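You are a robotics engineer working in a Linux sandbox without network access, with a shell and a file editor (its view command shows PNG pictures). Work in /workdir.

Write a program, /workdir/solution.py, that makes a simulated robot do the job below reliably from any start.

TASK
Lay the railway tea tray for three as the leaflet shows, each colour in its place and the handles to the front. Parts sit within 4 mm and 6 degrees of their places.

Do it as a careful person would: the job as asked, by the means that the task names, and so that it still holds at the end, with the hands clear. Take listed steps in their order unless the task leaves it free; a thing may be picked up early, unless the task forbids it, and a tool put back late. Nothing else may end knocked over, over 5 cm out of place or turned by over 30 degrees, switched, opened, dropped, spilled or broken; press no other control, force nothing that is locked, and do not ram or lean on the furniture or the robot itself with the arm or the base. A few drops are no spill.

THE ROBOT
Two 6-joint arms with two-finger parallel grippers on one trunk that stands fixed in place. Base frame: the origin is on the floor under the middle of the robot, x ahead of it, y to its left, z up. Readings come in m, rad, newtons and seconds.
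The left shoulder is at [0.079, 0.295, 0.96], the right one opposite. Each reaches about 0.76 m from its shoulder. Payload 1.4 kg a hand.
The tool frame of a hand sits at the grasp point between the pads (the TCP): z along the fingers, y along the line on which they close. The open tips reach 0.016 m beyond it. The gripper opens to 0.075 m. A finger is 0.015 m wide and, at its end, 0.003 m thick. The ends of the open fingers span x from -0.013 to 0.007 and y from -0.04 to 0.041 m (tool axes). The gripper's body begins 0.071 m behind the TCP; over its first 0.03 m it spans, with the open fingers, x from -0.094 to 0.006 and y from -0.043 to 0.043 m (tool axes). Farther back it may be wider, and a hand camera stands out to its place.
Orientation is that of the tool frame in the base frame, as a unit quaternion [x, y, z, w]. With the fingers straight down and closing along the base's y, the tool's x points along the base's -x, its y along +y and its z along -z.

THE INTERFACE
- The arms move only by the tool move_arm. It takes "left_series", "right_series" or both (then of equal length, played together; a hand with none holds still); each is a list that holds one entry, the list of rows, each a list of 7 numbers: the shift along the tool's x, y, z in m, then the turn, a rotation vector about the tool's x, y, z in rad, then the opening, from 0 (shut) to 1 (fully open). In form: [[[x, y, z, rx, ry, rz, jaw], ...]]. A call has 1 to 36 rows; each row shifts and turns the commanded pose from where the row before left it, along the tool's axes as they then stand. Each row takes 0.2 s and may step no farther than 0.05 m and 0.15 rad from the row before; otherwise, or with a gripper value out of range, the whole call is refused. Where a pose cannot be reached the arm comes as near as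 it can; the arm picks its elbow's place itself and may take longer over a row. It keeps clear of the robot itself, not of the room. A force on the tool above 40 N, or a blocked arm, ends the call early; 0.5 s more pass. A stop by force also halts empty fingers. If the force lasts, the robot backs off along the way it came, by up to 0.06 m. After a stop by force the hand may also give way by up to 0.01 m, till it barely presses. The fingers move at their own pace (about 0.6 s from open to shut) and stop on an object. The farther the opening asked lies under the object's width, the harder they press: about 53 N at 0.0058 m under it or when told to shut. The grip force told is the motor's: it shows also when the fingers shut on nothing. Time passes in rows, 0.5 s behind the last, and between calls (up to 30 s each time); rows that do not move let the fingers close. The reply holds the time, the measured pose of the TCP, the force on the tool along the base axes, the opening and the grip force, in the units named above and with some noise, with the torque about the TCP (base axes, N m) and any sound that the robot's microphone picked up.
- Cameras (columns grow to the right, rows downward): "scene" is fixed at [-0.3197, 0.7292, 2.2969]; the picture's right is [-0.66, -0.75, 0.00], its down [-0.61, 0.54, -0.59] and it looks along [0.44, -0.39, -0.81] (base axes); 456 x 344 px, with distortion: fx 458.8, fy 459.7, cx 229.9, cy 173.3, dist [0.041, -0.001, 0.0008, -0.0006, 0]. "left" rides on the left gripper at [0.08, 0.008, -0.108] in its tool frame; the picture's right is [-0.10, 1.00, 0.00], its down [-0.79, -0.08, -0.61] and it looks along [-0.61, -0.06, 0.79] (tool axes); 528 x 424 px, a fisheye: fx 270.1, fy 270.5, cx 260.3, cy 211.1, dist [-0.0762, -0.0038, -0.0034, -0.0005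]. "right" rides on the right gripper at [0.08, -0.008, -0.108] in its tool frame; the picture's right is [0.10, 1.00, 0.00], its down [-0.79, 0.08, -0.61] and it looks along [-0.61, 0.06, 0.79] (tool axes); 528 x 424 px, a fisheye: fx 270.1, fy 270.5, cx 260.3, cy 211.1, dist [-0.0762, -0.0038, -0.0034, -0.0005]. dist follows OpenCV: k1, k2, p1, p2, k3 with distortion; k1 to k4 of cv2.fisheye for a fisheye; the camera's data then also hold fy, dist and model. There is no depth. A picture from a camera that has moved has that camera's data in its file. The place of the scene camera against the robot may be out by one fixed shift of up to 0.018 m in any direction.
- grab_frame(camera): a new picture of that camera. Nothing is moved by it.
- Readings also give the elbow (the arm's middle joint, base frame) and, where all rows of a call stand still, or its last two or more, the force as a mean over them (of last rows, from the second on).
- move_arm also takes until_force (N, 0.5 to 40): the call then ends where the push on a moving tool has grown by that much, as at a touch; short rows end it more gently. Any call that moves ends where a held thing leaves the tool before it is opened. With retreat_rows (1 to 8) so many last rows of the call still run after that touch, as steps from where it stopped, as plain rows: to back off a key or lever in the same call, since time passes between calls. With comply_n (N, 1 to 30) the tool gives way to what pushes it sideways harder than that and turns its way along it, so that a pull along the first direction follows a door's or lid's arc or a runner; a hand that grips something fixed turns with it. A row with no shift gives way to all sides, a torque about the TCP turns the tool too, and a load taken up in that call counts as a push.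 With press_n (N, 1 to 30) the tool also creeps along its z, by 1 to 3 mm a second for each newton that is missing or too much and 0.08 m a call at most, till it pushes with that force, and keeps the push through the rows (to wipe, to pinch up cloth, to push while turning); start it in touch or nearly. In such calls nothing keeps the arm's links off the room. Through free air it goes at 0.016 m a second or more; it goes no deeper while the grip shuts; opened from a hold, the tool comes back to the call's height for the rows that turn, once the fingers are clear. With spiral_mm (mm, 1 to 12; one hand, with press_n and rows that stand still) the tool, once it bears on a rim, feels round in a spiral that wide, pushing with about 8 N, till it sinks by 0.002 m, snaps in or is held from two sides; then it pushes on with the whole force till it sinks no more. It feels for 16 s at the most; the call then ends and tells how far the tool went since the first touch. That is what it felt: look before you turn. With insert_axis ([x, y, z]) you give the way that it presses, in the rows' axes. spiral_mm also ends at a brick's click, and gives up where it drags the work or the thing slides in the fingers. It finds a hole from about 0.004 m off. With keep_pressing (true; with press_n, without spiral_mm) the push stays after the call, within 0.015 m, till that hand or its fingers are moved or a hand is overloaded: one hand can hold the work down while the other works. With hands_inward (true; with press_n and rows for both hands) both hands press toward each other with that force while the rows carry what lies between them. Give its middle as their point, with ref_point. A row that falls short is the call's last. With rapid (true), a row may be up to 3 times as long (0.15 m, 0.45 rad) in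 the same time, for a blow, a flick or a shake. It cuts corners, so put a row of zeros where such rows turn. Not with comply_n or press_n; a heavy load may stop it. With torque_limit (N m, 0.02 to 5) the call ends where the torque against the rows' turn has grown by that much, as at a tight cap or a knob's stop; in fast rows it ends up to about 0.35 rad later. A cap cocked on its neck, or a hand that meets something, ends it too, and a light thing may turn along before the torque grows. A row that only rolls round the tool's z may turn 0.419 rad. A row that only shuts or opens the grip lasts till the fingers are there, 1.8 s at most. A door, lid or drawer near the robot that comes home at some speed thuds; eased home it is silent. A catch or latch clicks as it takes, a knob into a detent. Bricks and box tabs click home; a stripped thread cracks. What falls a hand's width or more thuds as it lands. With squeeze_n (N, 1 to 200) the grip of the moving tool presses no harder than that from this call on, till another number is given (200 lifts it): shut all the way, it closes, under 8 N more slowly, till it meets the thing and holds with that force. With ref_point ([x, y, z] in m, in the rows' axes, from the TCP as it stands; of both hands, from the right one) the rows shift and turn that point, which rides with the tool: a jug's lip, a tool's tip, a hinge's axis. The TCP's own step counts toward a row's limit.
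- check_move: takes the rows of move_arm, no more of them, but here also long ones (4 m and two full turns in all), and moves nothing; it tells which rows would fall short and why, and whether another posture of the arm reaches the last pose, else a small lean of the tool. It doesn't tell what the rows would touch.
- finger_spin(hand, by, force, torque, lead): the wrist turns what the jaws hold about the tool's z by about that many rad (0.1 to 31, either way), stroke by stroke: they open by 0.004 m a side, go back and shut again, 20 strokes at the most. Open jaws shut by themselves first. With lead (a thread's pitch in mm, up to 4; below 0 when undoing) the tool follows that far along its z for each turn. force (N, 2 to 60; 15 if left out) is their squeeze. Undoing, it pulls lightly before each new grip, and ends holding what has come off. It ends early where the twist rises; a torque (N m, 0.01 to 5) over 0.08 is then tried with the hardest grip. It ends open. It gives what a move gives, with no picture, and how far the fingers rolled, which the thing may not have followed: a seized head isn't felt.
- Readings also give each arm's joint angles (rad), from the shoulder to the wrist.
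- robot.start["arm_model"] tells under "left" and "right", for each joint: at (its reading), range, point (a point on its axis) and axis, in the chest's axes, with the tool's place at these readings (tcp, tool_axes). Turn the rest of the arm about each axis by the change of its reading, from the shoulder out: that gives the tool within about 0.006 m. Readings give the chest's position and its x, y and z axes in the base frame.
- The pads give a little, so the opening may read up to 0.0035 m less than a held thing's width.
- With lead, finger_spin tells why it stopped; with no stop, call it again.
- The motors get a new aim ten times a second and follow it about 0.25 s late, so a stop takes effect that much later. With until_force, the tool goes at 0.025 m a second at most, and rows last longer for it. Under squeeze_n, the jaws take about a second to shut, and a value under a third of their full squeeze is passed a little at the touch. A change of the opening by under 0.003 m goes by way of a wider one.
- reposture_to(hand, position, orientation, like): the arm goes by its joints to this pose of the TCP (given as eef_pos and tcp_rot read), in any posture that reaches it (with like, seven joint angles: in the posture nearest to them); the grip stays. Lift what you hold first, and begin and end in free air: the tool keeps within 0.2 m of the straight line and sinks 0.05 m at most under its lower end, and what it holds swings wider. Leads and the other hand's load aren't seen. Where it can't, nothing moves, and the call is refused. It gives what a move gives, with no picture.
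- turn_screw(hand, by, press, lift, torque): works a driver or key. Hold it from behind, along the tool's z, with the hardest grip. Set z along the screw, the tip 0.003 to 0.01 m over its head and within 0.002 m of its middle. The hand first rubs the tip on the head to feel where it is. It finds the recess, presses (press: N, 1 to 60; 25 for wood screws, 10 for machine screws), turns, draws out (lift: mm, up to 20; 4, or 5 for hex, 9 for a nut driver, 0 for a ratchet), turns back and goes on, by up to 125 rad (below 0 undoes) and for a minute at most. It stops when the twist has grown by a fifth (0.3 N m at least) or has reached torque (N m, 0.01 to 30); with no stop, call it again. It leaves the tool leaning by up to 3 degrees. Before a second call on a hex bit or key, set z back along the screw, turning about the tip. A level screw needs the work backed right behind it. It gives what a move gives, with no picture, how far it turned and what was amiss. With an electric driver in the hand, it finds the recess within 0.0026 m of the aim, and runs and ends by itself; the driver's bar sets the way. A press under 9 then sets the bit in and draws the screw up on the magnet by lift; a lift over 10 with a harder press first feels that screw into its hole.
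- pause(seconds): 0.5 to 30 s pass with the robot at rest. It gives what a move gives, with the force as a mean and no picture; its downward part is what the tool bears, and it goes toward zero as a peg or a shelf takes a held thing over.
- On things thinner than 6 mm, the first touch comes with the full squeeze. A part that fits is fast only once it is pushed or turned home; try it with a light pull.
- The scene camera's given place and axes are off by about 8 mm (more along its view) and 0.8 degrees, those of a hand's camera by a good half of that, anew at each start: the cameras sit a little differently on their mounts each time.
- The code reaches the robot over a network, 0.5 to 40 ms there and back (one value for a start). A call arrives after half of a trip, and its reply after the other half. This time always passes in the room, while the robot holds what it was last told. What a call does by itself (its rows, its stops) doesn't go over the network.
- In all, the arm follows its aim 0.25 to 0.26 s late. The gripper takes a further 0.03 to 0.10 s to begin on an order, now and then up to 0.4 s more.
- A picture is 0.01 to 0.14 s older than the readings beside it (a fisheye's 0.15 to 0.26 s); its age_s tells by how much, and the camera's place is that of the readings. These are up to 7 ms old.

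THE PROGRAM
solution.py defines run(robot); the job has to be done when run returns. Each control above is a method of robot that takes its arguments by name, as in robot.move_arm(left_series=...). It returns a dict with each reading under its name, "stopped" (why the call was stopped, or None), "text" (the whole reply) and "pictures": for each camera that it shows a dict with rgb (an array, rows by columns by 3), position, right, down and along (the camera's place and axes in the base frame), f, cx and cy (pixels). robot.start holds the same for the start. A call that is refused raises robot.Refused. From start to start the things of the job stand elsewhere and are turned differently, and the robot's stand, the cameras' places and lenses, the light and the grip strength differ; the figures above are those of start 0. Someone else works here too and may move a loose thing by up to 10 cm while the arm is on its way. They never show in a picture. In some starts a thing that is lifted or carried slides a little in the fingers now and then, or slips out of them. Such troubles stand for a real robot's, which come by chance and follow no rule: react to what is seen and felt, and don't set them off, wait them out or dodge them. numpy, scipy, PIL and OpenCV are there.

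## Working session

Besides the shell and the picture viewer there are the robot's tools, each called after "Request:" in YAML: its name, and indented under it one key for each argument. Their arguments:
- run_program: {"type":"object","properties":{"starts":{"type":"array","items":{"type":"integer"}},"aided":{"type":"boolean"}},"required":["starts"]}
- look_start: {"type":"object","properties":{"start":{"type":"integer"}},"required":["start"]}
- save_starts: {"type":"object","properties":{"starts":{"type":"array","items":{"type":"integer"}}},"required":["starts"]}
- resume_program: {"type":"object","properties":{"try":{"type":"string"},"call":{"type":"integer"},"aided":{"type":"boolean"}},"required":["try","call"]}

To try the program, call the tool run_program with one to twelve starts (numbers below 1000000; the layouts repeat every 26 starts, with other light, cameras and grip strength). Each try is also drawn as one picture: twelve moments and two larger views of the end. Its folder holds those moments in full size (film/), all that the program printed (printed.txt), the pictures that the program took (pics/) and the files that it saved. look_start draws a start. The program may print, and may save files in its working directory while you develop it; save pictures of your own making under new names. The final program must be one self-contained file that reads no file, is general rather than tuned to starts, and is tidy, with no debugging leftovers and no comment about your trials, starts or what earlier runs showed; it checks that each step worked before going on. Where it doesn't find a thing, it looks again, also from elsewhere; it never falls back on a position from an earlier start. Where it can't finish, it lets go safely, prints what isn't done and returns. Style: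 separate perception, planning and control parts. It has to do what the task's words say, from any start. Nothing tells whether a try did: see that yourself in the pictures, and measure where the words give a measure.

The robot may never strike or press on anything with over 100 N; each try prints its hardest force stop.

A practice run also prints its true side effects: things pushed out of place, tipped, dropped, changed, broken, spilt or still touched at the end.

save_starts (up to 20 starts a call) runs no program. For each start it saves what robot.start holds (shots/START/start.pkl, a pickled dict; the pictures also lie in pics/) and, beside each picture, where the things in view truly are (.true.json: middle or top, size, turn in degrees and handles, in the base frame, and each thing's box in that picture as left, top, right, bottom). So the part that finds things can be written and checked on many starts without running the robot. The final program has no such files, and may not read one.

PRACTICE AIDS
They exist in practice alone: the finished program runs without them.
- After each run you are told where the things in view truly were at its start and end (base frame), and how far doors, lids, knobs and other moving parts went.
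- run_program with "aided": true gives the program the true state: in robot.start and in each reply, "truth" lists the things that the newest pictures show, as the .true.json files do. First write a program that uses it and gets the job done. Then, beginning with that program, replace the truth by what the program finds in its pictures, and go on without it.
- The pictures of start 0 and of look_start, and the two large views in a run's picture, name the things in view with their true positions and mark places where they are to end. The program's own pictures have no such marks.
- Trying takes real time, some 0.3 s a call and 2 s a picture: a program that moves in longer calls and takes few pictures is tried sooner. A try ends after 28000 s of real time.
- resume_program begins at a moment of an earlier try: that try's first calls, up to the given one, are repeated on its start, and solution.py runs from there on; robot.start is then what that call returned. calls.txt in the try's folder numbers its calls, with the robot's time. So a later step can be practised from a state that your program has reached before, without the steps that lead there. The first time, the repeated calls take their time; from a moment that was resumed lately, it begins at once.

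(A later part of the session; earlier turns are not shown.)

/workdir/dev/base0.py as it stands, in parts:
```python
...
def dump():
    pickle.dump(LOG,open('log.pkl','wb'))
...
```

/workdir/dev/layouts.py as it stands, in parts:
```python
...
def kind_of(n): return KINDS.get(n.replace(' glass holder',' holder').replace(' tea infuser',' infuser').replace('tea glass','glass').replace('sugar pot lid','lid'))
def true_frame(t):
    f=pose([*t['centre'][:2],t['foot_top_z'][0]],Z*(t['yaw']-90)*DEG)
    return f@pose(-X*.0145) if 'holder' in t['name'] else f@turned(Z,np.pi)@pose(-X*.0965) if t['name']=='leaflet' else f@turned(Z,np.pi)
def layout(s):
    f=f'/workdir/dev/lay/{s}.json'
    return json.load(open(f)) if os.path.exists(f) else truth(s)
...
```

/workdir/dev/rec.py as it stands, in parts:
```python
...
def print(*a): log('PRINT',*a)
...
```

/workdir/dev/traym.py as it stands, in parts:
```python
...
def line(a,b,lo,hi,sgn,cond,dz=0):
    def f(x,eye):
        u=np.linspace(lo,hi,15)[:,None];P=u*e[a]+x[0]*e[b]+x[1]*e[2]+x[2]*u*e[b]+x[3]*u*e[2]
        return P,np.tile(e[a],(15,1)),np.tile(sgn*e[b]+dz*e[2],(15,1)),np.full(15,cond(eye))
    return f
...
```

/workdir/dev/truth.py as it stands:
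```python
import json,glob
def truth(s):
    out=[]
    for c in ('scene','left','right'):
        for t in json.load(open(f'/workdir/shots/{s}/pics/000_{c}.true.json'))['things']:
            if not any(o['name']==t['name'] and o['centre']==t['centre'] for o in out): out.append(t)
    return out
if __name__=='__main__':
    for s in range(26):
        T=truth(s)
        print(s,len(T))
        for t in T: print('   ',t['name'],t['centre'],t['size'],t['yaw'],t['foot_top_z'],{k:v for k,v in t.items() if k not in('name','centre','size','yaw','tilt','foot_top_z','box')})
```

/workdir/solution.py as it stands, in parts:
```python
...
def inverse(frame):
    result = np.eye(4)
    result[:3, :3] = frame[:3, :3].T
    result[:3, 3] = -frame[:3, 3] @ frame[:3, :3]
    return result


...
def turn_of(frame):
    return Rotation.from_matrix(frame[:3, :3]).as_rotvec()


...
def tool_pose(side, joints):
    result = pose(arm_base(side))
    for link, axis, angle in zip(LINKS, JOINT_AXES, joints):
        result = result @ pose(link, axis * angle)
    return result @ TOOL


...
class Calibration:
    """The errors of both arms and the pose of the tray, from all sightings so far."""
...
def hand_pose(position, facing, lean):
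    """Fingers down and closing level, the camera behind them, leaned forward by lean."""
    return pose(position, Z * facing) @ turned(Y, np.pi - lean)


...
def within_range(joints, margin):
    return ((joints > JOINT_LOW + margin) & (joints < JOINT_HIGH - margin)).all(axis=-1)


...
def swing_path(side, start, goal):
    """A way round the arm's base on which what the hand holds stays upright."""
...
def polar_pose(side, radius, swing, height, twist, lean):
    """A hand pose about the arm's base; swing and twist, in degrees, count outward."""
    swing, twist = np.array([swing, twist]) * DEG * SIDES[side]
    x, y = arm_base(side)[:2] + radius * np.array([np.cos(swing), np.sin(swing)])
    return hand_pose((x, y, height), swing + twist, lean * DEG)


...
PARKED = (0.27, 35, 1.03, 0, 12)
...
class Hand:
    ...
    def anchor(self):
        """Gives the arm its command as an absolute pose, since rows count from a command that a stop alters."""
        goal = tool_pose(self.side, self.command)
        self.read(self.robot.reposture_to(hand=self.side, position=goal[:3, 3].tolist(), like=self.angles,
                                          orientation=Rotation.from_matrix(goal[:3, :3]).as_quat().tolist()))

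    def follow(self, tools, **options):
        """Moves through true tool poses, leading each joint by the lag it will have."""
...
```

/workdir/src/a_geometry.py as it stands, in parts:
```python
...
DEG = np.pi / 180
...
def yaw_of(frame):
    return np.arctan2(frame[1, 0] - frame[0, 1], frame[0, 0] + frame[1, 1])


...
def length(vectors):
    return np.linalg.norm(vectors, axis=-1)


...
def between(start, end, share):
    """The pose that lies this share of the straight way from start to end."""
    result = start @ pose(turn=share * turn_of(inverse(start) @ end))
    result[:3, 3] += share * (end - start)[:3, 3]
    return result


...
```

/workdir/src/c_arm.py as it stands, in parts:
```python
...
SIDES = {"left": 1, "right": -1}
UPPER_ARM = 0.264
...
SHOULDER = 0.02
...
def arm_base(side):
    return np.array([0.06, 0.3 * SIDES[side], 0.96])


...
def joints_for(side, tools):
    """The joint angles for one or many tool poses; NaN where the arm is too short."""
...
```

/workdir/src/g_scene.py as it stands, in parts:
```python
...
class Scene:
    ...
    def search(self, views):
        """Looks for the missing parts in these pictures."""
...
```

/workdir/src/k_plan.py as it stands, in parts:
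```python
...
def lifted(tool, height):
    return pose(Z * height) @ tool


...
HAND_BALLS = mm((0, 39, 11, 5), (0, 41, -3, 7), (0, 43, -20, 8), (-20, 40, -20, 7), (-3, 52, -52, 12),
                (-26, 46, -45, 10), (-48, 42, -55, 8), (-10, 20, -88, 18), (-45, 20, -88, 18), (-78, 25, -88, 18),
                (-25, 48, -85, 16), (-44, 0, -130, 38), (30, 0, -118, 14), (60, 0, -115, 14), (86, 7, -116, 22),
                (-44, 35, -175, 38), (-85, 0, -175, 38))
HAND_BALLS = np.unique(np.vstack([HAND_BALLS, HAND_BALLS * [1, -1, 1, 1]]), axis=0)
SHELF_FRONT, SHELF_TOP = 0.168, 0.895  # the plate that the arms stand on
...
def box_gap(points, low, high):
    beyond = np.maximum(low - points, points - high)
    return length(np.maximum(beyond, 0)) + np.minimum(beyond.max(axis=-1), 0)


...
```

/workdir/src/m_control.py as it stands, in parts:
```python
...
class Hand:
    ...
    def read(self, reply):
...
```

```bash
cd /workdir && python - <<'EOF'
import pickle,re,collections
P=pickle.load(open('runs/012_start4/probe.pkl','rb'))
for p in P[:6]: print(p['side'],len(p['T']),{k:(v if k!='text' else v[:700]) for k,v in p['r'].items()})
c=collections.Counter()
for p in P:
    for m in set(re.findall(r'row \d+: ([^;)]*)',p['r']['text'])): c[re.sub(r'[\d.]+','#',m)]+=1
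print(c.most_common(12))
EOF
```

```text
left 36 {'stopped': None, 'text': 'every row is in reach', 'every row is in reach': '', 'truth': [{'name': 'silver glass holder', 'centre': [0.216, -0.188, 0.768], 'size': [0.059, 0.088, 0.056], 'yaw': 7.0, 'tilt': 0, 'foot_top_z': [0.74, 0.796]}, {'name': 'tea glass', 'centre': [0.498, 0.154, 0.786], 'size': [0.056, 0.056, 0.092], 'yaw': 78.0, 'tilt': 0, 'foot_top_z': [0.74, 0.832]}, {'name': 'green tea infuser', 'centre': [0.288, 0.392, 0.773], 'size': [0.058, 0.058, 0.067], 'yaw': 135.0, 'tilt': 0, 'foot_top_z': [0.74, 0.807]}, {'name': 'brass glass holder', 'centre': [0.553, 0.345, 0.768], 'size': [0.059, 0.088, 0.056], 'yaw': 116.0, 'tilt': 0, 'foot_top_z': [0.74, 0.796]}, {'name': 'tea glass', 'centre': [0.681, 0.188, 0.786], 'size': [0.056, 0.056, 0.092], 'yaw': 92.0, 'tilt': 0, 'foot_top_z': [0.74, 0.832]}, {'name': 'black tea infuser', 'centre': [0.242, -0.317, 0.773], 'size': [0.058, 0.058, 0.067], 'yaw': 76.0, 'tilt': 0, 'foot_top_z': [0.74, 0.807]}, {'name': 'copper glass holder', 'centre': [0.239, -0.424, 0.768], 'size': [0.059, 0.088, 0.056], 'yaw': -9.0, 'tilt': 0, 'foot_top_z': [0.74, 0.796]}, {'name': 'tea glass', 'centre': [0.414, -0.264, 0.786], 'size': [0.056, 0.056, 0.092], 'yaw': 105.0, 'tilt': 0, 'foot_top_z': [0.74, 0.832]}, {'name': 'red tea infuser', 'centre': [0.472, 0.246, 0.773], 'size': [0.058, 0.058, 0.067], 'yaw': -167.0, 'tilt': 0, 'foot_top_z': [0.74, 0.807]}, {'name': 'sugar pot', 'centre': [0.281, -0.529, 0.766], 'size': [0.056, 0.056, 0.052], 'yaw': -99.0, 'tilt': 0, 'foot_top_z': [0.74, 0.792]}, {'name': 'sugar pot lid', 'centre': [0.266, 0.172, 0.756], 'size': [0.059, 0.059, 0.033], 'yaw': -139.0, 'tilt': 0, 'foot_top_z': [0.74, 0.773]}]}
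right 36 {'stopped': None, 'text': 'every row is in reach', 'every row is in reach': '', 'truth': [{'name': 'silver glass holder', 'centre': [0.216, -0.188, 0.768], 'size': [0.059, 0.088, 0.056], 'yaw': 7.0, 'tilt': 0, 'foot_top_z': [0.74, 0.796]}, {'name': 'tea glass', 'centre': [0.498, 0.154, 0.786], 'size': [0.056, 0.056, 0.092], 'yaw': 78.0, 'tilt': 0, 'foot_top_z': [0.74, 0.832]}, {'name': 'green tea infuser', 'centre': [0.288, 0.392, 0.773], 'size': [0.058, 0.058, 0.067], 'yaw': 135.0, 'tilt': 0, 'foot_top_z': [0.74, 0.807]}, {'name': 'brass glass holder', 'centre': [0.553, 0.345, 0.768], 'size': [0.059, 0.088, 0.056], 'yaw': 116.0, 'tilt': 0, 'foot_top_z': [0.74, 0.796]}, {'name': 'tea glass', 'centre': [0.681, 0.188, 0.786], 'size': [0.056, 0.056, 0.092], 'yaw': 92.0, 'tilt': 0, 'foot_top_z': [0.74, 0.832]}, {'name': 'black tea infuser', 'centre': [0.242, -0.317, 0.773], 'size': [0.058, 0.058, 0.067], 'yaw': 76.0, 'tilt': 0, 'foot_top_z': [0.74, 0.807]}, {'name': 'copper glass holder', 'centre': [0.239, -0.424, 0.768], 'size': [0.059, 0.088, 0.056], 'yaw': -9.0, 'tilt': 0, 'foot_top_z': [0.74, 0.796]}, {'name': 'tea glass', 'centre': [0.414, -0.264, 0.786], 'size': [0.056, 0.056, 0.092], 'yaw': 105.0, 'tilt': 0, 'foot_top_z': [0.74, 0.832]}, {'name': 'red tea infuser', 'centre': [0.472, 0.246, 0.773], 'size': [0.058, 0.058, 0.067], 'yaw': -167.0, 'tilt': 0, 'foot_top_z': [0.74, 0.807]}, {'name': 'sugar pot', 'centre': [0.281, -0.529, 0.766], 'size': [0.056, 0.056, 0.052], 'yaw': -99.0, 'tilt': 0, 'foot_top_z': [0.74, 0.792]}, {'name': 'sugar pot lid', 'centre': [0.266, 0.172, 0.756], 'size': [0.059, 0.059, 0.033], 'yaw': -139.0, 'tilt': 0, 'foot_top_z': [0.74, 0.773]}]}
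left 21 {'stopped': None, 'text': 'every row is in reach', 'every row is in reach': '', 'truth': [{'name': 'silver glass holder', 'centre': [0.216, -0.188, 0.768], 'size': [0.059, 0.088, 0.056], 'yaw': 7.0, 'tilt': 0, 'foot_top_z': [0.74, 0.796]}, {'name': 'tea glass', 'centre': [0.498, 0.154, 0.786], 'size': [0.056, 0.056, 0.092], 'yaw': 78.0, 'tilt': 0, 'foot_top_z': [0.74, 0.832]}, {'name': 'green tea infuser', 'centre': [0.288, 0.392, 0.773], 'size': [0.058, 0.058, 0.067], 'yaw': 135.0, 'tilt': 0, 'foot_top_z': [0.74, 0.807]}, {'name': 'brass glass holder', 'centre': [0.553, 0.345, 0.768], 'size': [0.059, 0.088, 0.056], 'yaw': 116.0, 'tilt': 0, 'foot_top_z': [0.74, 0.796]}, {'name': 'tea glass', 'centre': [0.681, 0.188, 0.786], 'size': [0.056, 0.056, 0.092], 'yaw': 92.0, 'tilt': 0, 'foot_top_z': [0.74, 0.832]}, {'name': 'black tea infuser', 'centre': [0.242, -0.317, 0.773], 'size': [0.058, 0.058, 0.067], 'yaw': 76.0, 'tilt': 0, 'foot_top_z': [0.74, 0.807]}, {'name': 'copper glass holder', 'centre': [0.239, -0.424, 0.768], 'size': [0.059, 0.088, 0.056], 'yaw': -9.0, 'tilt': 0, 'foot_top_z': [0.74, 0.796]}, {'name': 'tea glass', 'centre': [0.414, -0.264, 0.786], 'size': [0.056, 0.056, 0.092], 'yaw': 105.0, 'tilt': 0, 'foot_top_z': [0.74, 0.832]}, {'name': 'red tea infuser', 'centre': [0.472, 0.246, 0.773], 'size': [0.058, 0.058, 0.067], 'yaw': -167.0, 'tilt': 0, 'foot_top_z': [0.74, 0.807]}, {'name': 'sugar pot', 'centre': [0.281, -0.529, 0.766], 'size': [0.056, 0.056, 0.052], 'yaw': -99.0, 'tilt': 0, 'foot_top_z': [0.74, 0.792]}, {'name': 'sugar pot lid', 'centre': [0.266, 0.172, 0.756], 'size': [0.059, 0.059, 0.033], 'yaw': -139.0, 'tilt': 0, 'foot_top_z': [0.74, 0.773]}]}
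right 28 {'stopped': None, 'text': "right hand would fall short: row 23, 24, 25, 26, 27, 28 (row 23: the arm would meet the robot's body; short by 0.004 m and 0.0 rad; no clear posture reaches the last pose from here; it does with the tool turned by [-0.175, 0.401, -0.297] rad about the base axes)", 'right hand would fall short': "row 23, 24, 25, 26, 27, 28 (row 23: the arm would meet the robot's body; short by 0.004 m and 0.0 rad; no clear posture reaches the last pose from here; it does with the tool turned by [-0.175, 0.401, -0.297] rad about the base axes)", 'truth': [{'name': 'silver glass holder', 'centre': [0.216, -0.188, 0.768], 'size': [0.059, 0.088, 0.056], 'yaw': 7.0, 'tilt': 0, 'foot_top_z': [0.74, 0.796]}, {'name': 'tea glass', 'centre': [0.498, 0.154, 0.786], 'size': [0.056, 0.056, 0.092], 'yaw': 78.0, 'tilt': 0, 'foot_top_z': [0.74, 0.832]}, {'name': 'green tea infuser', 'centre': [0.288, 0.392, 0.773], 'size': [0.058, 0.058, 0.067], 'yaw': 135.0, 'tilt': 0, 'foot_top_z': [0.74, 0.807]}, {'name': 'brass glass holder', 'centre': [0.553, 0.345, 0.768], 'size': [0.059, 0.088, 0.056], 'yaw': 116.0, 'tilt': 0, 'foot_top_z': [0.74, 0.796]}, {'name': 'tea glass', 'centre': [0.681, 0.188, 0.786], 'size': [0.056, 0.056, 0.092], 'yaw': 92.0, 'tilt': 0, 'foot_top_z': [0.74, 0.832]}, {'name': 'black tea infuser', 'centre': [0.242, -0.317, 0.773], 'size': [0.058, 0.058, 0.067], 'yaw': 76.0, 'tilt': 0, 'foot_top_z': [0.74, 0.807]}, {'name': 'copper glass holder', 'centre': [0.239, -0.424, 0.768], 'size': [0.059, 0.088, 0.056], 'yaw': -9.0, 'tilt': 0, 'foot_top_z': [0.74, 0.796]}, {'name': 'tea glass', 'centre': [0.414, -0.264, 0.786], 'size': [0.056, 0.056, 0.092], 'yaw': 105.0, 'tilt': 0, 'foot_top_z': [0.74, 0.832]}, {'name': 'red tea infuser', 'centre': [0.472, 0.246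, 0.773], 'size': [0.058, 0.058, 0.067], 'yaw': -167.0, 'tilt': 0, 'foot_top_z': [0.74, 0.807]}, {'name': 'sugar pot', 'centre': [0.281, -0.529, 0.766], 'size': [0.056, 0.056, 0.052], 'yaw': -99.0, 'tilt': 0, 'foot_top_z': [0.74, 0.792]}, {'name': 'sugar pot lid', 'centre': [0.266, 0.172, 0.756], 'size': [0.059, 0.059, 0.033], 'yaw': -139.0, 'tilt': 0, 'foot_top_z': [0.74, 0.773]}]}
left 36 {'stopped': None, 'text': "left hand would fall short: row 29, 30, 31, 32, 33, 34, 35, 36 (row 29: the arm would meet the robot's body; short by 0.006 m and 0.0 rad; no clear posture reaches the last pose from here; it does with the tool turned by [-0.192, 0.087, -0.157] rad about the base axes)", 'left hand would fall short': "row 29, 30, 31, 32, 33, 34, 35, 36 (row 29: the arm would meet the robot's body; short by 0.006 m and 0.0 rad; no clear posture reaches the last pose from here; it does with the tool turned by [-0.192, 0.087, -0.157] rad about the base axes)", 'truth': [{'name': 'silver glass holder', 'centre': [0.216, -0.188, 0.768], 'size': [0.059, 0.088, 0.056], 'yaw': 7.0, 'tilt': 0, 'foot_top_z': [0.74, 0.796]}, {'name': 'tea glass', 'centre': [0.498, 0.154, 0.786], 'size': [0.056, 0.056, 0.092], 'yaw': 78.0, 'tilt': 0, 'foot_top_z': [0.74, 0.832]}, {'name': 'green tea infuser', 'centre': [0.288, 0.392, 0.773], 'size': [0.058, 0.058, 0.067], 'yaw': 135.0, 'tilt': 0, 'foot_top_z': [0.74, 0.807]}, {'name': 'brass glass holder', 'centre': [0.553, 0.345, 0.768], 'size': [0.059, 0.088, 0.056], 'yaw': 116.0, 'tilt': 0, 'foot_top_z': [0.74, 0.796]}, {'name': 'tea glass', 'centre': [0.681, 0.188, 0.786], 'size': [0.056, 0.056, 0.092], 'yaw': 92.0, 'tilt': 0, 'foot_top_z': [0.74, 0.832]}, {'name': 'black tea infuser', 'centre': [0.242, -0.317, 0.773], 'size': [0.058, 0.058, 0.067],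 'yaw': 76.0, 'tilt': 0, 'foot_top_z': [0.74, 0.807]}, {'name': 'copper glass holder', 'centre': [0.239, -0.424, 0.768], 'size': [0.059, 0.088, 0.056], 'yaw': -9.0, 'tilt': 0, 'foot_top_z': [0.74, 0.796]}, {'name': 'tea glass', 'centre': [0.414, -0.264, 0.786], 'size': [0.056, 0.056, 0.092], 'yaw': 105.0, 'tilt': 0, 'foot_top_z': [0.74, 0.832]}, {'name': 'red tea infuser', 'centre': [0.472, 0.246, 0.773], 'size': [0.058, 0.058, 0.067], 'yaw': -167.0, 'tilt': 0, 'foot_top_z': [0.74, 0.807]}, {'name': 'sugar pot', 'centre': [0.281, -0.529, 0.766], 'size': [0.056, 0.056, 0.052], 'yaw': -99.0, 'tilt': 0, 'foot_top_z': [0.74, 0.792]}, {'name': 'sugar pot lid', 'centre': [0.266, 0.172, 0.756], 'size': [0.059, 0.059, 0.033], 'yaw': -139.0, 'tilt': 0, 'foot_top_z': [0.74, 0.773]}]}
right 36 {'stopped': None, 'text': "right hand would fall short: row 28, 29, 30, 31, 32, 33, 34, 35, 36 (row 28: the arm would meet the robot's body; short by 0.01 m and 0.0 rad; no clear posture reaches the last pose from here; it does with the tool turned by [0.087, 0.244, 0.0] rad about the base axes)", 'right hand would fall short': "row 28, 29, 30, 31, 32, 33, 34, 35, 36 (row 28: the arm would meet the robot's body; short by 0.01 m and 0.0 rad; no clear posture reaches the last pose from here; it does with the tool turned by [0.087, 0.244, 0.0] rad about the base axes)", 'truth': [{'name': 'silver glass holder', 'centre': [0.216, -0.188, 0.768], 'size': [0.059, 0.088, 0.056], 'yaw': 7.0, 'tilt': 0, 'foot_top_z': [0.74, 0.796]}, {'name': 'tea glass', 'centre': [0.498, 0.154, 0.786], 'size': [0.056, 0.056, 0.092], 'yaw': 78.0, 'tilt': 0, 'foot_top_z': [0.74, 0.832]}, {'name': 'green tea infuser', 'centre': [0.288, 0.392, 0.773], 'size': [0.058, 0.058, 0.067], 'yaw': 135.0, 'tilt': 0, 'foot_top_z':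 [0.74, 0.807]}, {'name': 'brass glass holder', 'centre': [0.553, 0.345, 0.768], 'size': [0.059, 0.088, 0.056], 'yaw': 116.0, 'tilt': 0, 'foot_top_z': [0.74, 0.796]}, {'name': 'tea glass', 'centre': [0.681, 0.188, 0.786], 'size': [0.056, 0.056, 0.092], 'yaw': 92.0, 'tilt': 0, 'foot_top_z': [0.74, 0.832]}, {'name': 'black tea infuser', 'centre': [0.242, -0.317, 0.773], 'size': [0.058, 0.058, 0.067], 'yaw': 76.0, 'tilt': 0, 'foot_top_z': [0.74, 0.807]}, {'name': 'copper glass holder', 'centre': [0.239, -0.424, 0.768], 'size': [0.059, 0.088, 0.056], 'yaw': -9.0, 'tilt': 0, 'foot_top_z': [0.74, 0.796]}, {'name': 'tea glass', 'centre': [0.414, -0.264, 0.786], 'size': [0.056, 0.056, 0.092], 'yaw': 105.0, 'tilt': 0, 'foot_top_z': [0.74, 0.832]}, {'name': 'red tea infuser', 'centre': [0.472, 0.246, 0.773], 'size': [0.058, 0.058, 0.067], 'yaw': -167.0, 'tilt': 0, 'foot_top_z': [0.74, 0.807]}, {'name': 'sugar pot', 'centre': [0.281, -0.529, 0.766], 'size': [0.056, 0.056, 0.052], 'yaw': -99.0, 'tilt': 0, 'foot_top_z': [0.74, 0.792]}, {'name': 'sugar pot lid', 'centre': [0.266, 0.172, 0.756], 'size': [0.059, 0.059, 0.033], 'yaw': -139.0, 'tilt': 0, 'foot_top_z': [0.74, 0.773]}]}
[("the arm would meet the robot's body", 331)]
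```

```bash
cd /workdir && cat > dev/selfc.py <<'EOF'
exec(open('/workdir/dev/lib.py').read())
import re
P=pickle.load(open('/workdir/runs/012_start4/probe.pkl','rb'))
B=[];F=[]
for p in P:
    m=re.search(r'\(row (\d+): the arm would meet[^;]*; short by ([\d.]+) m and ([\d.]+)',p['r']['text'])
    if m:
        k=int(m[1])-1
        if k>0: B.append((p['side'],lifted(p['T'][k],min(float(m[2]),.008)*.5+.002),float(m[2])));F+=[(p['side'],t) for t in p['T'][:k]]
    else: F+=[(p['side'],t) for t in p['T']]
TB=np.array([b[1] for b in B]);TF=np.array([f[1] for f in F]);SB=np.array([SIDES[b[0]] for b in B]);SF=np.array([SIDES[b[0]] for b in F])
def gaps(T,balls=HAND_BALLS):
    b=np.einsum("...ij,nj->...ni", T[..., :3, :3], balls[:, :3]) + T[..., None, :3, 3]
    return box_gap(b,[-1,-.42,0],[SHELF_FRONT,.42,SHELF_TOP])-balls[:,3],b
if __name__=='__main__':
    g,b=gaps(TB);print(len(B),np.percentile(g.min(1)*1e3,[0,5,25,50,75,95,100]))
    gf,_=gaps(TF);print(np.percentile(gf.min(1)*1e3,[0,.1,.5,1,2,5]))
    for k in np.unique(g.argmin(1)):
        s=g.argmin(1)==k;print(HAND_BALLS[k]*1e3,s.sum(),np.percentile(g.min(1)[s]*1e3,[0,25,50,75,100]).round())
    for i in np.argsort(-g.min(1))[:14]: print(B[i][0],TB[i,:3,3],'lean %.0f'%(np.arcsin(TB[i,2,0])/DEG),'ball',HAND_BALLS[g[i].argmin()]*1e3,b[i,g[i].argmin()],'%.0f'%(g[i].min()*1e3))
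EOF
python dev/selfc.py
```

```text
331 [-53.51 -50.01 -38.23 -20.35  -5.83  87.63 109.07]
[-51.51 -47.6  -39.71 -34.1  -26.4  -12.55]
[-48.  42. -55.   8.] 1 [7. 7. 7. 7. 7.]
[-26. -46. -45.  10.] 1 [4. 4. 4. 4. 4.]
[-25. -48. -85.  16.] 1 [-6. -6. -6. -6. -6.]
[-25.  48. -85.  16.] 1 [7. 7. 7. 7. 7.]
[-10. -20. -88.  18.] 1 [-15. -15. -15. -15. -15.]
[-10.  20. -88.  18.] 1 [-13. -13. -13. -13. -13.]
[ -3. -52. -52.  12.] 13 [-19. -16. -12.  -4.  11.]
[ -3.  52. -52.  12.] 12 [-19. -17. -13.  -8.   4.]
[  0. -43. -20.   8.] 6 [-19. -18. -14.  17.  35.]
[  0. -41.  -3.   7.] 9 [-24. -22. -17. -11.  57.]
[  0. -39.  11.   5.] 16 [-34. -29.  23.  45.  89.]
[ 0. 39. 11.  5.] 31 [-38.  -9.  40.  65. 109.]
[ 0. 41. -3.  7.] 6 [-22. -18. -13.  35.  67.]
[  0.  43. -20.   8.] 3 [-16. -15. -15.  11.  38.]
[  30.    0. -118.   14.] 1 [-10. -10. -10. -10. -10.]
[  86.   -7. -116.   22.] 167 [-54. -47. -30. -11. 103.]
[  86.    7. -116.   22.] 61 [-52. -36. -29. -17.  -8.]
left [0.2  0.33 1.01] lean -44 ball [ 0. 39. 11.  5.] [0.2  0.37 1.  ] 109
left [0.21 0.32 1.04] lean -60 ball [  86.   -7. -116.   22.] [0.07 0.32 1.02] 103
right [ 0.23 -0.24  1.03] lean -58 ball [  86.   -7. -116.   22.] [ 0.09 -0.29  1.02] 101
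right [ 0.24 -0.33  1.03] lean -58 ball [  86.   -7. -116.   22.] [ 0.1  -0.33  1.02] 100
left [0.22 0.34 1.  ] lean -46 ball [  86.   -7. -116.   22.] [0.1  0.27 1.02] 99
left [0.2  0.27 1.  ] lean -44 ball [ 0. 39. 11.  5.] [0.21 0.31 0.99] 98
left [0.19 0.43 1.01] lean -51 ball [  86.   -7. -116.   22.] [0.08 0.34 1.01] 96
right [ 0.2  -0.42  1.01] lean -55 ball [  86.   -7. -116.   22.] [ 0.08 -0.34  1.01] 94
left [0.22 0.26 1.  ] lean -51 ball [  86.   -7. -116.   22.] [0.08 0.24 1.01] 93
left [0.22 0.33 1.03] lean -62 ball [  86.   -7. -116.   22.] [0.1  0.25 1.01] 92
right [ 0.19 -0.21  1.  ] lean -42 ball [ 0. 39. 11.  5.] [ 0.18 -0.17  0.99] 91
right [ 0.23 -0.35  0.98] lean -43 ball [  86.   -7. -116.   22.] [ 0.09 -0.34  1.01] 91
right [ 0.25 -0.26  0.99] lean -47 ball [  86.   -7. -116.   22.] [ 0.11 -0.3   1.01] 90
left [0.19 0.38 1.  ] lean -42 ball [ 0. 39. 11.  5.] [0.17 0.42 0.99] 90
```

```bash
cd /workdir && cat > dev/selfc2.py <<'EOF'
exec(open('/workdir/dev/selfc.py').read().split("if __name__")[0])
g,b=gaps(TB);gf,bf=gaps(TF)
im=np.full((900,1400,3),255,'u1')
def P1(x,z,ox): return (int(ox+(x+.02)*2200),int(880-(z-.72)*2200))
cam=np.array([[.086,0,-.116,0]])
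for T,S,col,r in((TF,SF,(0,200,0),1),(TB,SB,(0,0,255),3)):
    c=gaps(T,cam)[1][:,0];g_,b_=gaps(T)
    for p,s,gg,bb in zip(c,S,g_,b_):
        near=abs(p[1]*s-.3)<.1
        iscam=HAND_BALLS[gg.argmin()][0]>.08
        if not near: cv2.circle(im,P1(p[0],p[2],0),r,col if iscam or r==1 else (255,0,0),-1)
        if not iscam:
            q=bb[gg.argmin()];cv2.circle(im,P1(q[0],q[2],700),r,col,-1)
for ox in(0,700):
    for x in np.arange(0,.3,.05): cv2.line(im,P1(x,.72,ox),P1(x,1.1,ox),(200,200,200));cv2.putText(im,'%.2f'%x,P1(x,.72,ox),0,.4,(0,0,0))
    for z in np.arange(.75,1.1,.05): cv2.line(im,P1(0,z,ox),P1(.28,z,ox),(200,200,200));cv2.putText(im,'%.2f'%z,P1(-.02,z,ox),0,.4,(0,0,0))
cv2.imwrite('/workdir/view/a.png',im)
EOF
python dev/selfc2.py
```

```text
(no output)
```

View /workdir/view/a.png

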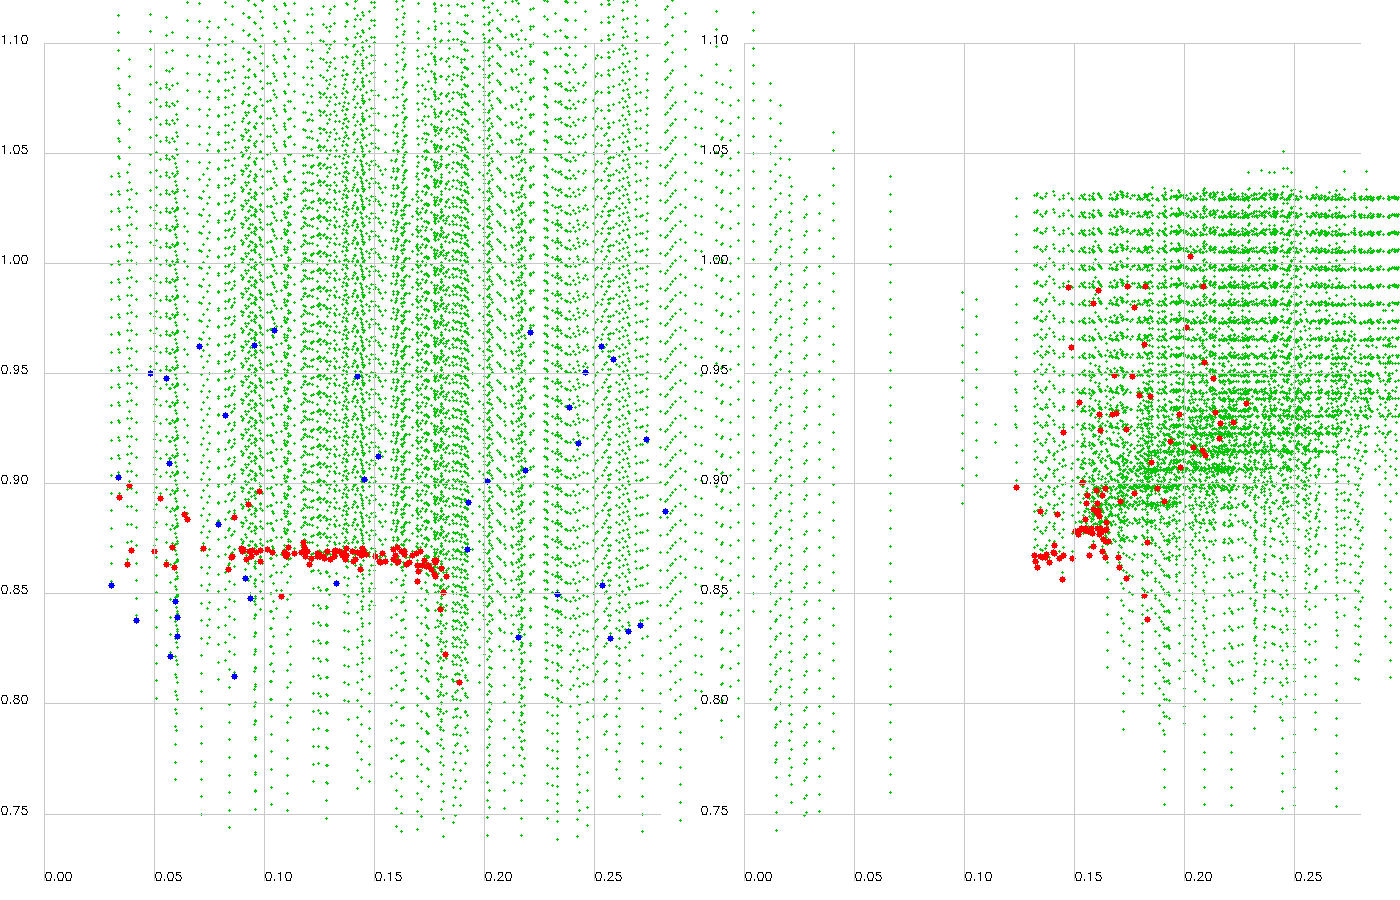

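```bash
cd /workdir && cat > dev/selfc3.py <<'EOF'
exec(open('/workdir/dev/selfc.py').read().split("if __name__")[0])
from scipy.optimize import least_squares
def prep(T,S):
    b=gaps(T)[1]*np.stack([S*0+1,S,S*0+1],1)[:,None]
    q=np.array([joints_for('left' if s>0 else 'right',t) for s,t in zip(S,T)]);q[:,0]*=S
    d=np.stack([np.cos(q[:,0]),np.sin(q[:,0]),0*q[:,0]],1)
    sh=arm_base('left')+SHOULDER*d;up=d*np.sin(q[:,1:2])+Z*np.cos(q[:,1:2])
    t=np.clip(((b-sh[:,None])*up[:,None]).sum(-1),0,UPPER_ARM)
    return b,length(b-sh[:,None]-t[...,None]*up[:,None])
DB=prep(TB,SB);DF=prep(TF,SF)
def parts(p,D):
    b,du=D
    shelf=box_gap(b,[-1,-p[2],0],[p[0],p[2],p[1]])
    ped=box_gap(b,[-1,.3-p[4],0],[p[3],.3+p[4],p[5]])
    return np.array([shelf,ped,du-p[6]])-HAND_BALLS[:,3]
def res(p): return np.r_[parts(p,DB).min((0,2)),np.minimum(parts(p,DF).min((0,2)),0)*.5]*1e3
p=least_squares(res,[.16,.845,.42,.11,.05,.99,.045],loss='soft_l1',x_scale=.01).x;print(p*1e3)
G=parts(p,DB);w=G.min(2).argmin(0);g=G.min((0,2))*1e3
for k in range(3):
    print('part',k,(w==k).sum())
    bi=G[k].argmin(1)
    for j in np.unique(bi[w==k]): s=(w==k)&(bi==j);print('  ',HAND_BALLS[j]*1e3,s.sum(),np.percentile(g[s],[0,25,50,75,100]).round())
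print(np.percentile(parts(p,DF).min((0,2))*1e3,[0,.05,.1,.5,1]))
for i in np.argsort(-g)[:12]: print(B[i][0],TB[i,:3,3],'lean %.0f'%(-np.arcsin(TB[i,2,0])/DEG),w[i],'%.0f'%g[i],joints_for(B[i][0],TB[i]))
EOF
python dev/selfc3.py
```

```text
[159.39 846.65 414.33  94.95  45.13 977.07  32.48]
part 0 248
   [-26. -46. -45.  10.] 1 [13. 13. 13. 13. 13.]
   [-26.  46. -45.  10.] 2 [19. 19. 19. 19. 20.]
   [ -3. -52. -52.  12.] 10 [ 7.  9. 10. 17. 23.]
   [ -3.  52. -52.  12.] 5 [ 6. 10. 10. 12. 17.]
   [  0. -43. -20.   8.] 3 [ 6.  7.  8. 10. 12.]
   [  0. -41.  -3.   7.] 7 [ 4.  6.  6.  9. 20.]
   [  0. -39.  11.   5.] 17 [ 6. 13. 15. 16. 17.]
   [ 0. 39. 11.  5.] 13 [10. 14. 15. 16. 18.]
   [ 0. 41. -3.  7.] 3 [10. 10. 10. 12. 13.]
   [  0.  43. -20.   8.] 7 [ 8.  8.  9. 11. 24.]
   [  86.   -7. -116.   22.] 133 [-12.  -2.  -1.   1.  28.]
   [  86.    7. -116.   22.] 47 [-9. -3. -1.  1.  8.]
part 1 26
   [  86.   -7. -116.   22.] 11 [-11.  -1.   4.   9.  18.]
   [  86.    7. -116.   22.] 15 [-12.   1.   4.   8.  24.]
part 2 57
   [ -44.  -35. -175.   38.] 2 [-3.  2.  7. 12. 17.]
   [ -44.   35. -175.   38.] 1 [-2. -2. -2. -2. -2.]
   [  86.   -7. -116.   22.] 26 [-11.  -1.   2.   6.  13.]
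   [  86.    7. -116.   22.] 28 [-11.  -3.   1.   4.  11.]
[-11.62  -8.28  -7.54  -2.76   0.02]
right [ 0.24 -0.2   0.92] lean 61 0 28 [ 1.07 -0.85  1.26  0.47 -0.9   0.76]
left [0.18 0.47 0.85] lean 51 0 24 [ 0.42 -0.29  1.18  0.46  0.88 -1.27]
left [0.24 0.21 0.84] lean 33 1 24 [-0.66 -0.47  1.22  0.36  0.36 -0.61]
left [0.2  0.49 0.84] lean 53 0 23 [ 1.38 -0.02  1.04  0.44 -0.92  1.43]
left [0.15 0.49 0.82] lean 19 0 23 [ 1.17 -0.09  1.    0.51 -0.3   1.11]
right [ 0.2  -0.43  0.86] lean 33 0 20 [-0.53 -0.5   1.14  0.55 -0.44  0.82]
right [ 0.23 -0.11  0.8 ] lean 25 0 20 [ 0.74  0.15  0.85  0.47  0.42 -1.33]
right [ 0.23 -0.08  0.8 ] lean 18 0 19 [ 0.88  0.23  0.74  0.46  0.28 -1.1 ]
right [ 0.19 -0.46  0.81] lean 10 0 19 [-0.94  0.03  0.97  0.46 -0.13  0.88]
left [0.18 0.49 0.85] lean 57 0 18 [ 1.5  -0.24  1.23  0.22 -0.94  1.14]
right [ 0.2  -0.1   0.88] lean 57 0 18 [ 0.49 -0.17  1.03  0.45  0.97 -1.26]
left [0.17 0.48 0.84] lean 31 1 18 [ 1.13 -0.44  1.2   0.3  -0.21  0.35]
```

```bash
cd /workdir && cat > dev/probe2.py <<'EOF'

def run(robot):
    import pickle
    cal=Calibration();out=[];rng=np.random.default_rng(2)
    hands={s:Hand(robot,s,cal) for s in SIDES}
    for s,h in hands.items(): h.follow(swing_path(s,h.aim,polar_pose(s,*PARKED)),rest=2);h.anchor()
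    n=0
    while n<500:
        s=['left','right'][n%2];h=hands[s]
        p=np.array([0,SIDES[s]*rng.uniform(-.3,.55),rng.uniform(.765,.825) if n%4<3 else rng.uniform(.83,1.0)])
        f=rng.uniform(-1.7,1.7);lean=rng.uniform(-38,40)*DEG
        xs=np.linspace(.3,.17,35)
        T=np.array([hand_pose(p+X*.3+Z*.1,f,lean)]+[hand_pose(p+X*x,f,lean) for x in xs])
        ok=within_range(joints_for(s,T),.04)
        if not ok[:25].all(): continue
        k=len(ok) if ok.all() else ok.argmin();T=T[:k]
        last=tool_pose(s,h.command);rows=[]
        for t in T:
            st=inverse(last)@t;last=t;rows.append([*st[:3,3].tolist(),*turn_of(st).tolist(),1.0])
        try: r=robot.check_move(**{s+'_series':[rows]})
        except robot.Refused as e: r={'text':'REFUSED '+str(e)}
        out.append(dict(side=s,T=T,r={'text':r['text']}));n+=1
    pickle.dump(out,open('probe.pkl','wb'))
EOF
cat src/*.py dev/probe2.py > solution.py
```

```text
(no output)
```

Request:
run_program:
  starts: [6]
  aided: true

```text
start 6: the program ran to its end; ended at 10 s after 504 calls; force stops 0; side effects: none; picture: runs/013_start6/film.png
truly, at the start (base frame, m): silver glass holder middle [0.282, 0.105, 0.768], turned -159.0 degrees; tea glass middle [0.632, 0.463, 0.786], turned 166.0 degrees; green tea infuser middle [0.395, 0.365, 0.773], turned 78.0 degrees; brass glass holder middle [0.288, -0.018, 0.768], turned -118.0 degrees; tea glass middle [0.489, 0.352, 0.786], turned -17.0 degrees; black tea infuser middle [0.597, -0.231, 0.773], turned -142.0 degrees; copper glass holder middle [0.348, -0.3, 0.768], turned -154.0 degrees; tea glass middle [0.499, -0.353, 0.786], turned -121.0 degrees; red tea infuser middle [0.596, 0.204, 0.773], turned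 -153.0 degrees; sugar pot middle [0.495, -0.228, 0.766], turned -88.0 degrees; sugar pot lid middle [0.337, 0.26, 0.756], turned -137.0 degrees; well tray middle [0.47, 0.0, 0.753], turned -90.0 degrees
truly, at the end (base frame, m): silver glass holder middle [0.282, 0.105, 0.768], turned -159.0 degrees; tea glass middle [0.632, 0.463, 0.786], turned 166.0 degrees; green tea infuser middle [0.395, 0.365, 0.773], turned 78.0 degrees; brass glass holder middle [0.288, -0.018, 0.768], turned -118.0 degrees; tea glass middle [0.489, 0.352, 0.786], turned -17.0 degrees; black tea infuser middle [0.597, -0.231, 0.773], turned -142.0 degrees; copper glass holder middle [0.348, -0.3, 0.768], turned -154.0 degrees; tea glass middle [0.499, -0.353, 0.786], turned -121.0 degrees; red tea infuser middle [0.596, 0.204, 0.773], turned -153.0 degrees; sugar pot middle [0.495, -0.228, 0.766], turned -88.0 degrees; sugar pot lid middle [0.337, 0.26, 0.756], turned -137.0 degrees
```

```bash
cd /workdir && cat > dev/selfc4.py <<'EOF'
exec(open('/workdir/dev/lib.py').read())
import re
from scipy.optimize import least_squares
def load(runs):
    B=[];F=[]
    for r in runs:
      for p in pickle.load(open(f'/workdir/runs/{r}/probe.pkl','rb')):
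        m=re.search(r'\(row (\d+): the arm would meet[^;]*; short by ([\d.]+) m and ([\d.]+)',p['r']['text'])
        if m:
            k=int(m[1])-1
            if k>1: B.append((p['side'],between(p['T'][k],p['T'][k-1],.5)));F+=[(p['side'],t) for t in p['T'][:k]]
        elif 'every row' in p['r']['text']: F+=[(p['side'],t) for t in p['T']]
    return [(np.array([b[1] for b in L]),np.array([SIDES[b[0]] for b in L])) for L in (B,F)]
def prep(T,S,balls=HAND_BALLS):
    b=(np.einsum("...ij,nj->...ni", T[..., :3, :3], balls[:, :3]) + T[..., None, :3, 3])*np.stack([S*0+1,S,S*0+1],1)[:,None]
    q=np.where(S[:,None]>0,joints_for('left',T),joints_for('right',T));q[:,0]*=S
    d=np.stack([np.cos(q[:,0]),np.sin(q[:,0]),0*q[:,0]],1)
    sh=arm_base('left')+SHOULDER*d;up=d*np.sin(q[:,1:2])+Z*np.cos(q[:,1:2])
    t=np.clip(((b-sh[:,None])*up[:,None]).sum(-1),0,UPPER_ARM)
    return b,length(b-sh[:,None]-t[...,None]*up[:,None])
def parts(p,D,balls=HAND_BALLS):
    b,du=D
    return np.array([box_gap(b,[-1,-p[2],p[7]],[p[0],p[2],p[1]]),box_gap(b,[-1,.3-p[4],.83],[p[3],.3+p[4],p[5]]),du-p[6]])-balls[:,3]
if __name__=='__main__':
    (TB,SB),(TF,SF)=load(['013_start6']);DB=prep(TB,SB);DF=prep(TF,SF)
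    def res(p): return np.r_[parts(p,DB).min((0,2)),np.minimum(parts(p,DF).min((0,2)),0)*.5]*1e3
    for p in (np.array([159.39,846.65,414.33,94.95,45.13,977.07,32.48,0])/1e3,least_squares(res,[.16,.845,.42,.11,.05,.99,.045,.81],loss='soft_l1',x_scale=.01).x):
        print(p*1e3)
        G=parts(p,DB);w=G.min(2).argmin(0);g=G.min((0,2))*1e3
        for k in range(3):
            print('part',k,(w==k).sum())
            bi=G[k].argmin(1)
            for j in np.unique(bi[w==k]): s=(w==k)&(bi==j);print('  ',HAND_BALLS[j]*1e3,s.sum(),np.percentile(g[s],[0,25,50,75,100]).round())
        print(np.percentile(parts(p,DF).min((0,2))*1e3,[0,.05,.1,.5,1]))
EOF
python dev/selfc4.py
```

```text
[159.39 846.65 414.33  94.95  45.13 977.07  32.48   0.  ]
part 0 343
   [-48. -42. -55.   8.] 1 [25. 25. 25. 25. 25.]
   [-26.  46. -45.  10.] 4 [11. 12. 13. 14. 17.]
   [-25. -48. -85.  16.] 7 [ 7. 13. 15. 22. 23.]
   [-25.  48. -85.  16.] 3 [ 8. 11. 14. 18. 23.]
   [-20.  40. -20.   7.] 1 [26. 26. 26. 26. 26.]
   [ -3. -52. -52.  12.] 80 [-0.  2.  3.  6. 13.]
   [ -3.  52. -52.  12.] 65 [-0.  2.  4.  6. 17.]
   [  0. -43. -20.   8.] 16 [ 1.  4.  6.  8. 18.]
   [  0. -41.  -3.   7.] 14 [-1.  2.  3.  4.  7.]
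   [  0. -39.  11.   5.] 27 [-10.  -1.   2.   5.  12.]
   [ 0. 39. 11.  5.] 38 [-7.  0.  4.  5. 15.]
   [ 0. 41. -3.  7.] 17 [-1.  2.  3.  4.  9.]
   [  0.  43. -20.   8.] 17 [ 3.  6.  7. 10. 13.]
   [  86.   -7. -116.   22.] 38 [-18.  -8.  -2.   1.  16.]
   [  86.    7. -116.   22.] 15 [-14.  -3.  -0.   1.   8.]
part 1 28
   [-25. -48. -85.  16.] 1 [30. 30. 30. 30. 30.]
   [-25.  48. -85.  16.] 1 [19. 19. 19. 19. 19.]
   [  86.   -7. -116.   22.] 13 [-22.  -8.   0.   3.   9.]
   [  86.    7. -116.   22.] 13 [-18.  -2.  -0.   7.  13.]
part 2 12
   [-25. -48. -85.  16.] 2 [ 2.  5.  8. 11. 14.]
   [-25.  48. -85.  16.] 2 [15. 16. 17. 19. 20.]
   [ -3.  52. -52.  12.] 2 [16. 16. 16. 17. 17.]
   [  86.   -7. -116.   22.] 3 [ 4.  9. 13. 14. 14.]
   [  86.    7. -116.   22.] 3 [-5. -2.  1.  3.  6.]
[-19.75 -13.51 -10.76  -3.17   0.2 ]
[162.09 848.51 434.84 168.99 -33.76 988.98  41.08 794.46]
part 0 352
   [-26. -46. -45.  10.] 1 [11. 11. 11. 11. 11.]
   [-26.  46. -45.  10.] 4 [ 8.  9. 10. 11. 14.]
   [-25. -48. -85.  16.] 5 [-1. -1. -0.  4.  9.]
   [-25.  48. -85.  16.] 4 [-1.  2.  4.  6.  9.]
   [-20.  40. -20.   7.] 1 [11. 11. 11. 11. 11.]
   [-10. -20. -88.  18.] 1 [-3. -3. -3. -3. -3.]
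   [ -3. -52. -52.  12.] 85 [-4. -1.  0.  2. 11.]
   [ -3.  52. -52.  12.] 70 [-5. -1.  0.  3.  9.]
   [  0. -43. -20.   8.] 24 [-4. -0.  1.  5.  8.]
   [  0. -41.  -3.   7.] 20 [-3. -0.  0.  2.  3.]
   [  0. -39.  11.   5.] 13 [-2.  1.  2.  4.  9.]
   [ 0. 39. 11.  5.] 25 [-3.  1.  2.  3. 13.]
   [ 0. 41. -3.  7.] 25 [-4. -1.  0.  1.  6.]
   [  0.  43. -20.   8.] 21 [-2. -0.  4.  6.  9.]
   [  86.   -7. -116.   22.] 40 [-20. -10.  -5.  -1.  17.]
   [  86.    7. -116.   22.] 13 [-16.  -5.  -4.  -3.   3.]
part 1 0
part 2 31
   [-78. -25. -88.  18.] 1 [26. 26. 26. 26. 26.]
   [ -44.  -35. -175.   38.] 1 [7. 7. 7. 7. 7.]
   [-25. -48. -85.  16.] 2 [-6. -4. -1.  2.  5.]
   [-25.  48. -85.  16.] 3 [ 6.  9. 11. 13. 15.]
   [ -3.  52. -52.  12.] 4 [ 7.  8.  8.  9. 13.]
   [  86.   -7. -116.   22.] 11 [-5. -2. -0.  5. 19.]
   [  86.    7. -116.   22.] 9 [-13.  -3.   3.   5.  10.]
[-18.59 -12.67 -10.84  -4.36  -1.19]
```

```bash
cd /workdir && cat dev/layouts.py; ls dev/lay shots; python - <<'EOF'
exec(open('/workdir/dev/layouts.py').read().split("if __name__")[0])
EOF
```

```text
exec(open('/workdir/dev/lib.py').read())
sys.path.insert(0,'/workdir/dev')
from truth import truth
import os
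KINDS={s.kind.name:s.kind for s in SEATS}
def kind_of(n): return KINDS.get(n.replace(' glass holder',' holder').replace(' tea infuser',' infuser').replace('tea glass','glass').replace('sugar pot lid','lid'))
def true_frame(t):
    f=pose([*t['centre'][:2],t['foot_top_z'][0]],Z*(t['yaw']-90)*DEG)
    return f@pose(-X*.0145) if 'holder' in t['name'] else f@turned(Z,np.pi)@pose(-X*.0965) if t['name']=='leaflet' else f@turned(Z,np.pi)
def layout(s):
    f=f'/workdir/dev/lay/{s}.json'
    return json.load(open(f)) if os.path.exists(f) else truth(s)
def scene_of(T):
    cal=Calibration();cal.tray=true_frame([t for t in T if t['name']=='well tray'][0]);S=Scene(cal);S.is_table=lambda p:np.ones(len(p),bool)
    for t in T:
        if t['name']=='leaflet': S.leaflet=true_frame(t)
        p=next((p for p in S.parts if p.missing and p.kind is kind_of(t['name'])),None)
        if p: p.frame,p.missing=true_frame(t),False
    if S.leaflet is None: S.leaflet=cal.tray@pose(X*.16)
    return S
def dry(S):
    out=[];cal=S.calibration
    for seat in SEATS:
        ps=[p for p in S.known() if p.kind is seat.kind and p.seat is None];txt=''
        if not ps: continue
        for k in range(4):
            pl=[(plan_transfer(S,p,seat),p) for p in ps];pl=[x for x in pl if x[0]]
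            if not pl: txt+='NONE';break
            t,p=min(pl,key=lambda x:x[0].cost);ps=[p];E=cal.errors[t.side];O=Obstacles(S,[p])
            a,b=upright(p.frame)@t.grip,t.goal@t.grip;h=CRUISE+p.shape.grip;park=polar_pose(t.side,*PARKED)
            vp=viewpoints(E,p.middle,Obstacles(S))
            ok=[bool(vp) and route(E,park,vp[0][1],O) is not None,bool(vp) and route(E,vp[0][1],perch(E,a,CRUISE+.02),O) is not None,route(E,perch(E,a,h),perch(E,b,h),O,inverse(t.grip)[:3,3]) is not None,route(E,perch(E,b,h),park,O) is not None]
            txt+='%s%d(%.0f)%s'%(t.side[0].upper(),round(np.arctan2(-t.grip[2,0],-t.grip[2,2])/DEG),t.cost,'' if all(ok) else 'ROUTE'+str([int(o) for o in ok]));p.frame=t.goal
            if t.final: p.seat=seat;break
        out.append(seat.kind.name[:3]+':'+txt)
    return ' '.join(out)
if __name__=='__main__':
    for s in map(int,sys.argv[1:]) if len(sys.argv)>1 else range(26):
        t=time.time();print(s,dry(scene_of(layout(s))),'%.0fs'%(time.time()-t),flush=True)
shots:
0
1
10
11
12
13
14
15
16
17
18
19
2
20
21
22
23
24
25
3
4
5
6
7
8
9ls: cannot access 'dev/lay': No such file or directory
```

```bash
cd /workdir && cat dev/truth.py; python - <<'EOF'
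exec(open('/workdir/dev/layouts.py').read().split("if __name__")[0])
for s in range(26):
    T=layout(s);P=[(t['name'][:6],true_frame(t)) for t in T if kind_of(t['name'])]
    tr=[t['centre'][:2] for t in T if t['name']=='well tray']
    print(s,len(P),tr,' '.join('%s(%.0f,%.0f%s)'%(n,f[0,3]*1e3,f[1,3]*1e3,',h%.0f'%(yaw_of(f)/DEG) if n in('silver','brass ','copper') else '') for n,f in P if f[0,3]<.25 or f[0,3]>.75))
EOF
```

```text
import json,glob
def truth(s):
    out=[]
    for c in ('scene','left','right'):
        for t in json.load(open(f'/workdir/shots/{s}/pics/000_{c}.true.json'))['things']:
            if not any(o['name']==t['name'] and o['centre']==t['centre'] for o in out): out.append(t)
    return out
if __name__=='__main__':
    for s in range(26):
        T=truth(s)
        print(s,len(T))
        for t in T: print('   ',t['name'],t['centre'],t['size'],t['yaw'],t['foot_top_z'],{k:v for k,v in t.items() if k not in('name','centre','size','yaw','tilt','foot_top_z','box')})
0 11 [[0.52, -0.05]] black (767,-377)
1 11 [[0.47, 0.05]] 
2 11 [[0.47, 0.05]] 
3 11 [[0.47, 0.05]] 
4 11 [[0.37, -0.05]] silver(214,-174,h-83) black (242,-317) copper(241,-410,h-99)
5 11 [[0.52, 0.0]] tea gl(755,-279)
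6 11 [[0.47, 0.0]] 
7 11 [[0.52, 0.0]] black (752,-397)
8 11 [] 
9 11 [] 
10 11 [] tea gl(821,330)
11 11 [[0.47, -0.05]] 
12 11 [[0.47, -0.05]] 
13 11 [[0.47, 0.05]] 
14 11 [[0.52, -0.05]] 
15 11 [[0.42, 0.0]] 
16 11 [[0.47, -0.15]] 
17 11 [[0.47, -0.1]] 
18 11 [] 
19 11 [[0.52, -0.1]] 
20 11 [[0.57, -0.05]] tea gl(792,-287)
21 11 [[0.52, -0.05]] 
22 11 [] 
23 11 [[0.47, 0.0]] 
24 11 [] 
25 11 [] 
```

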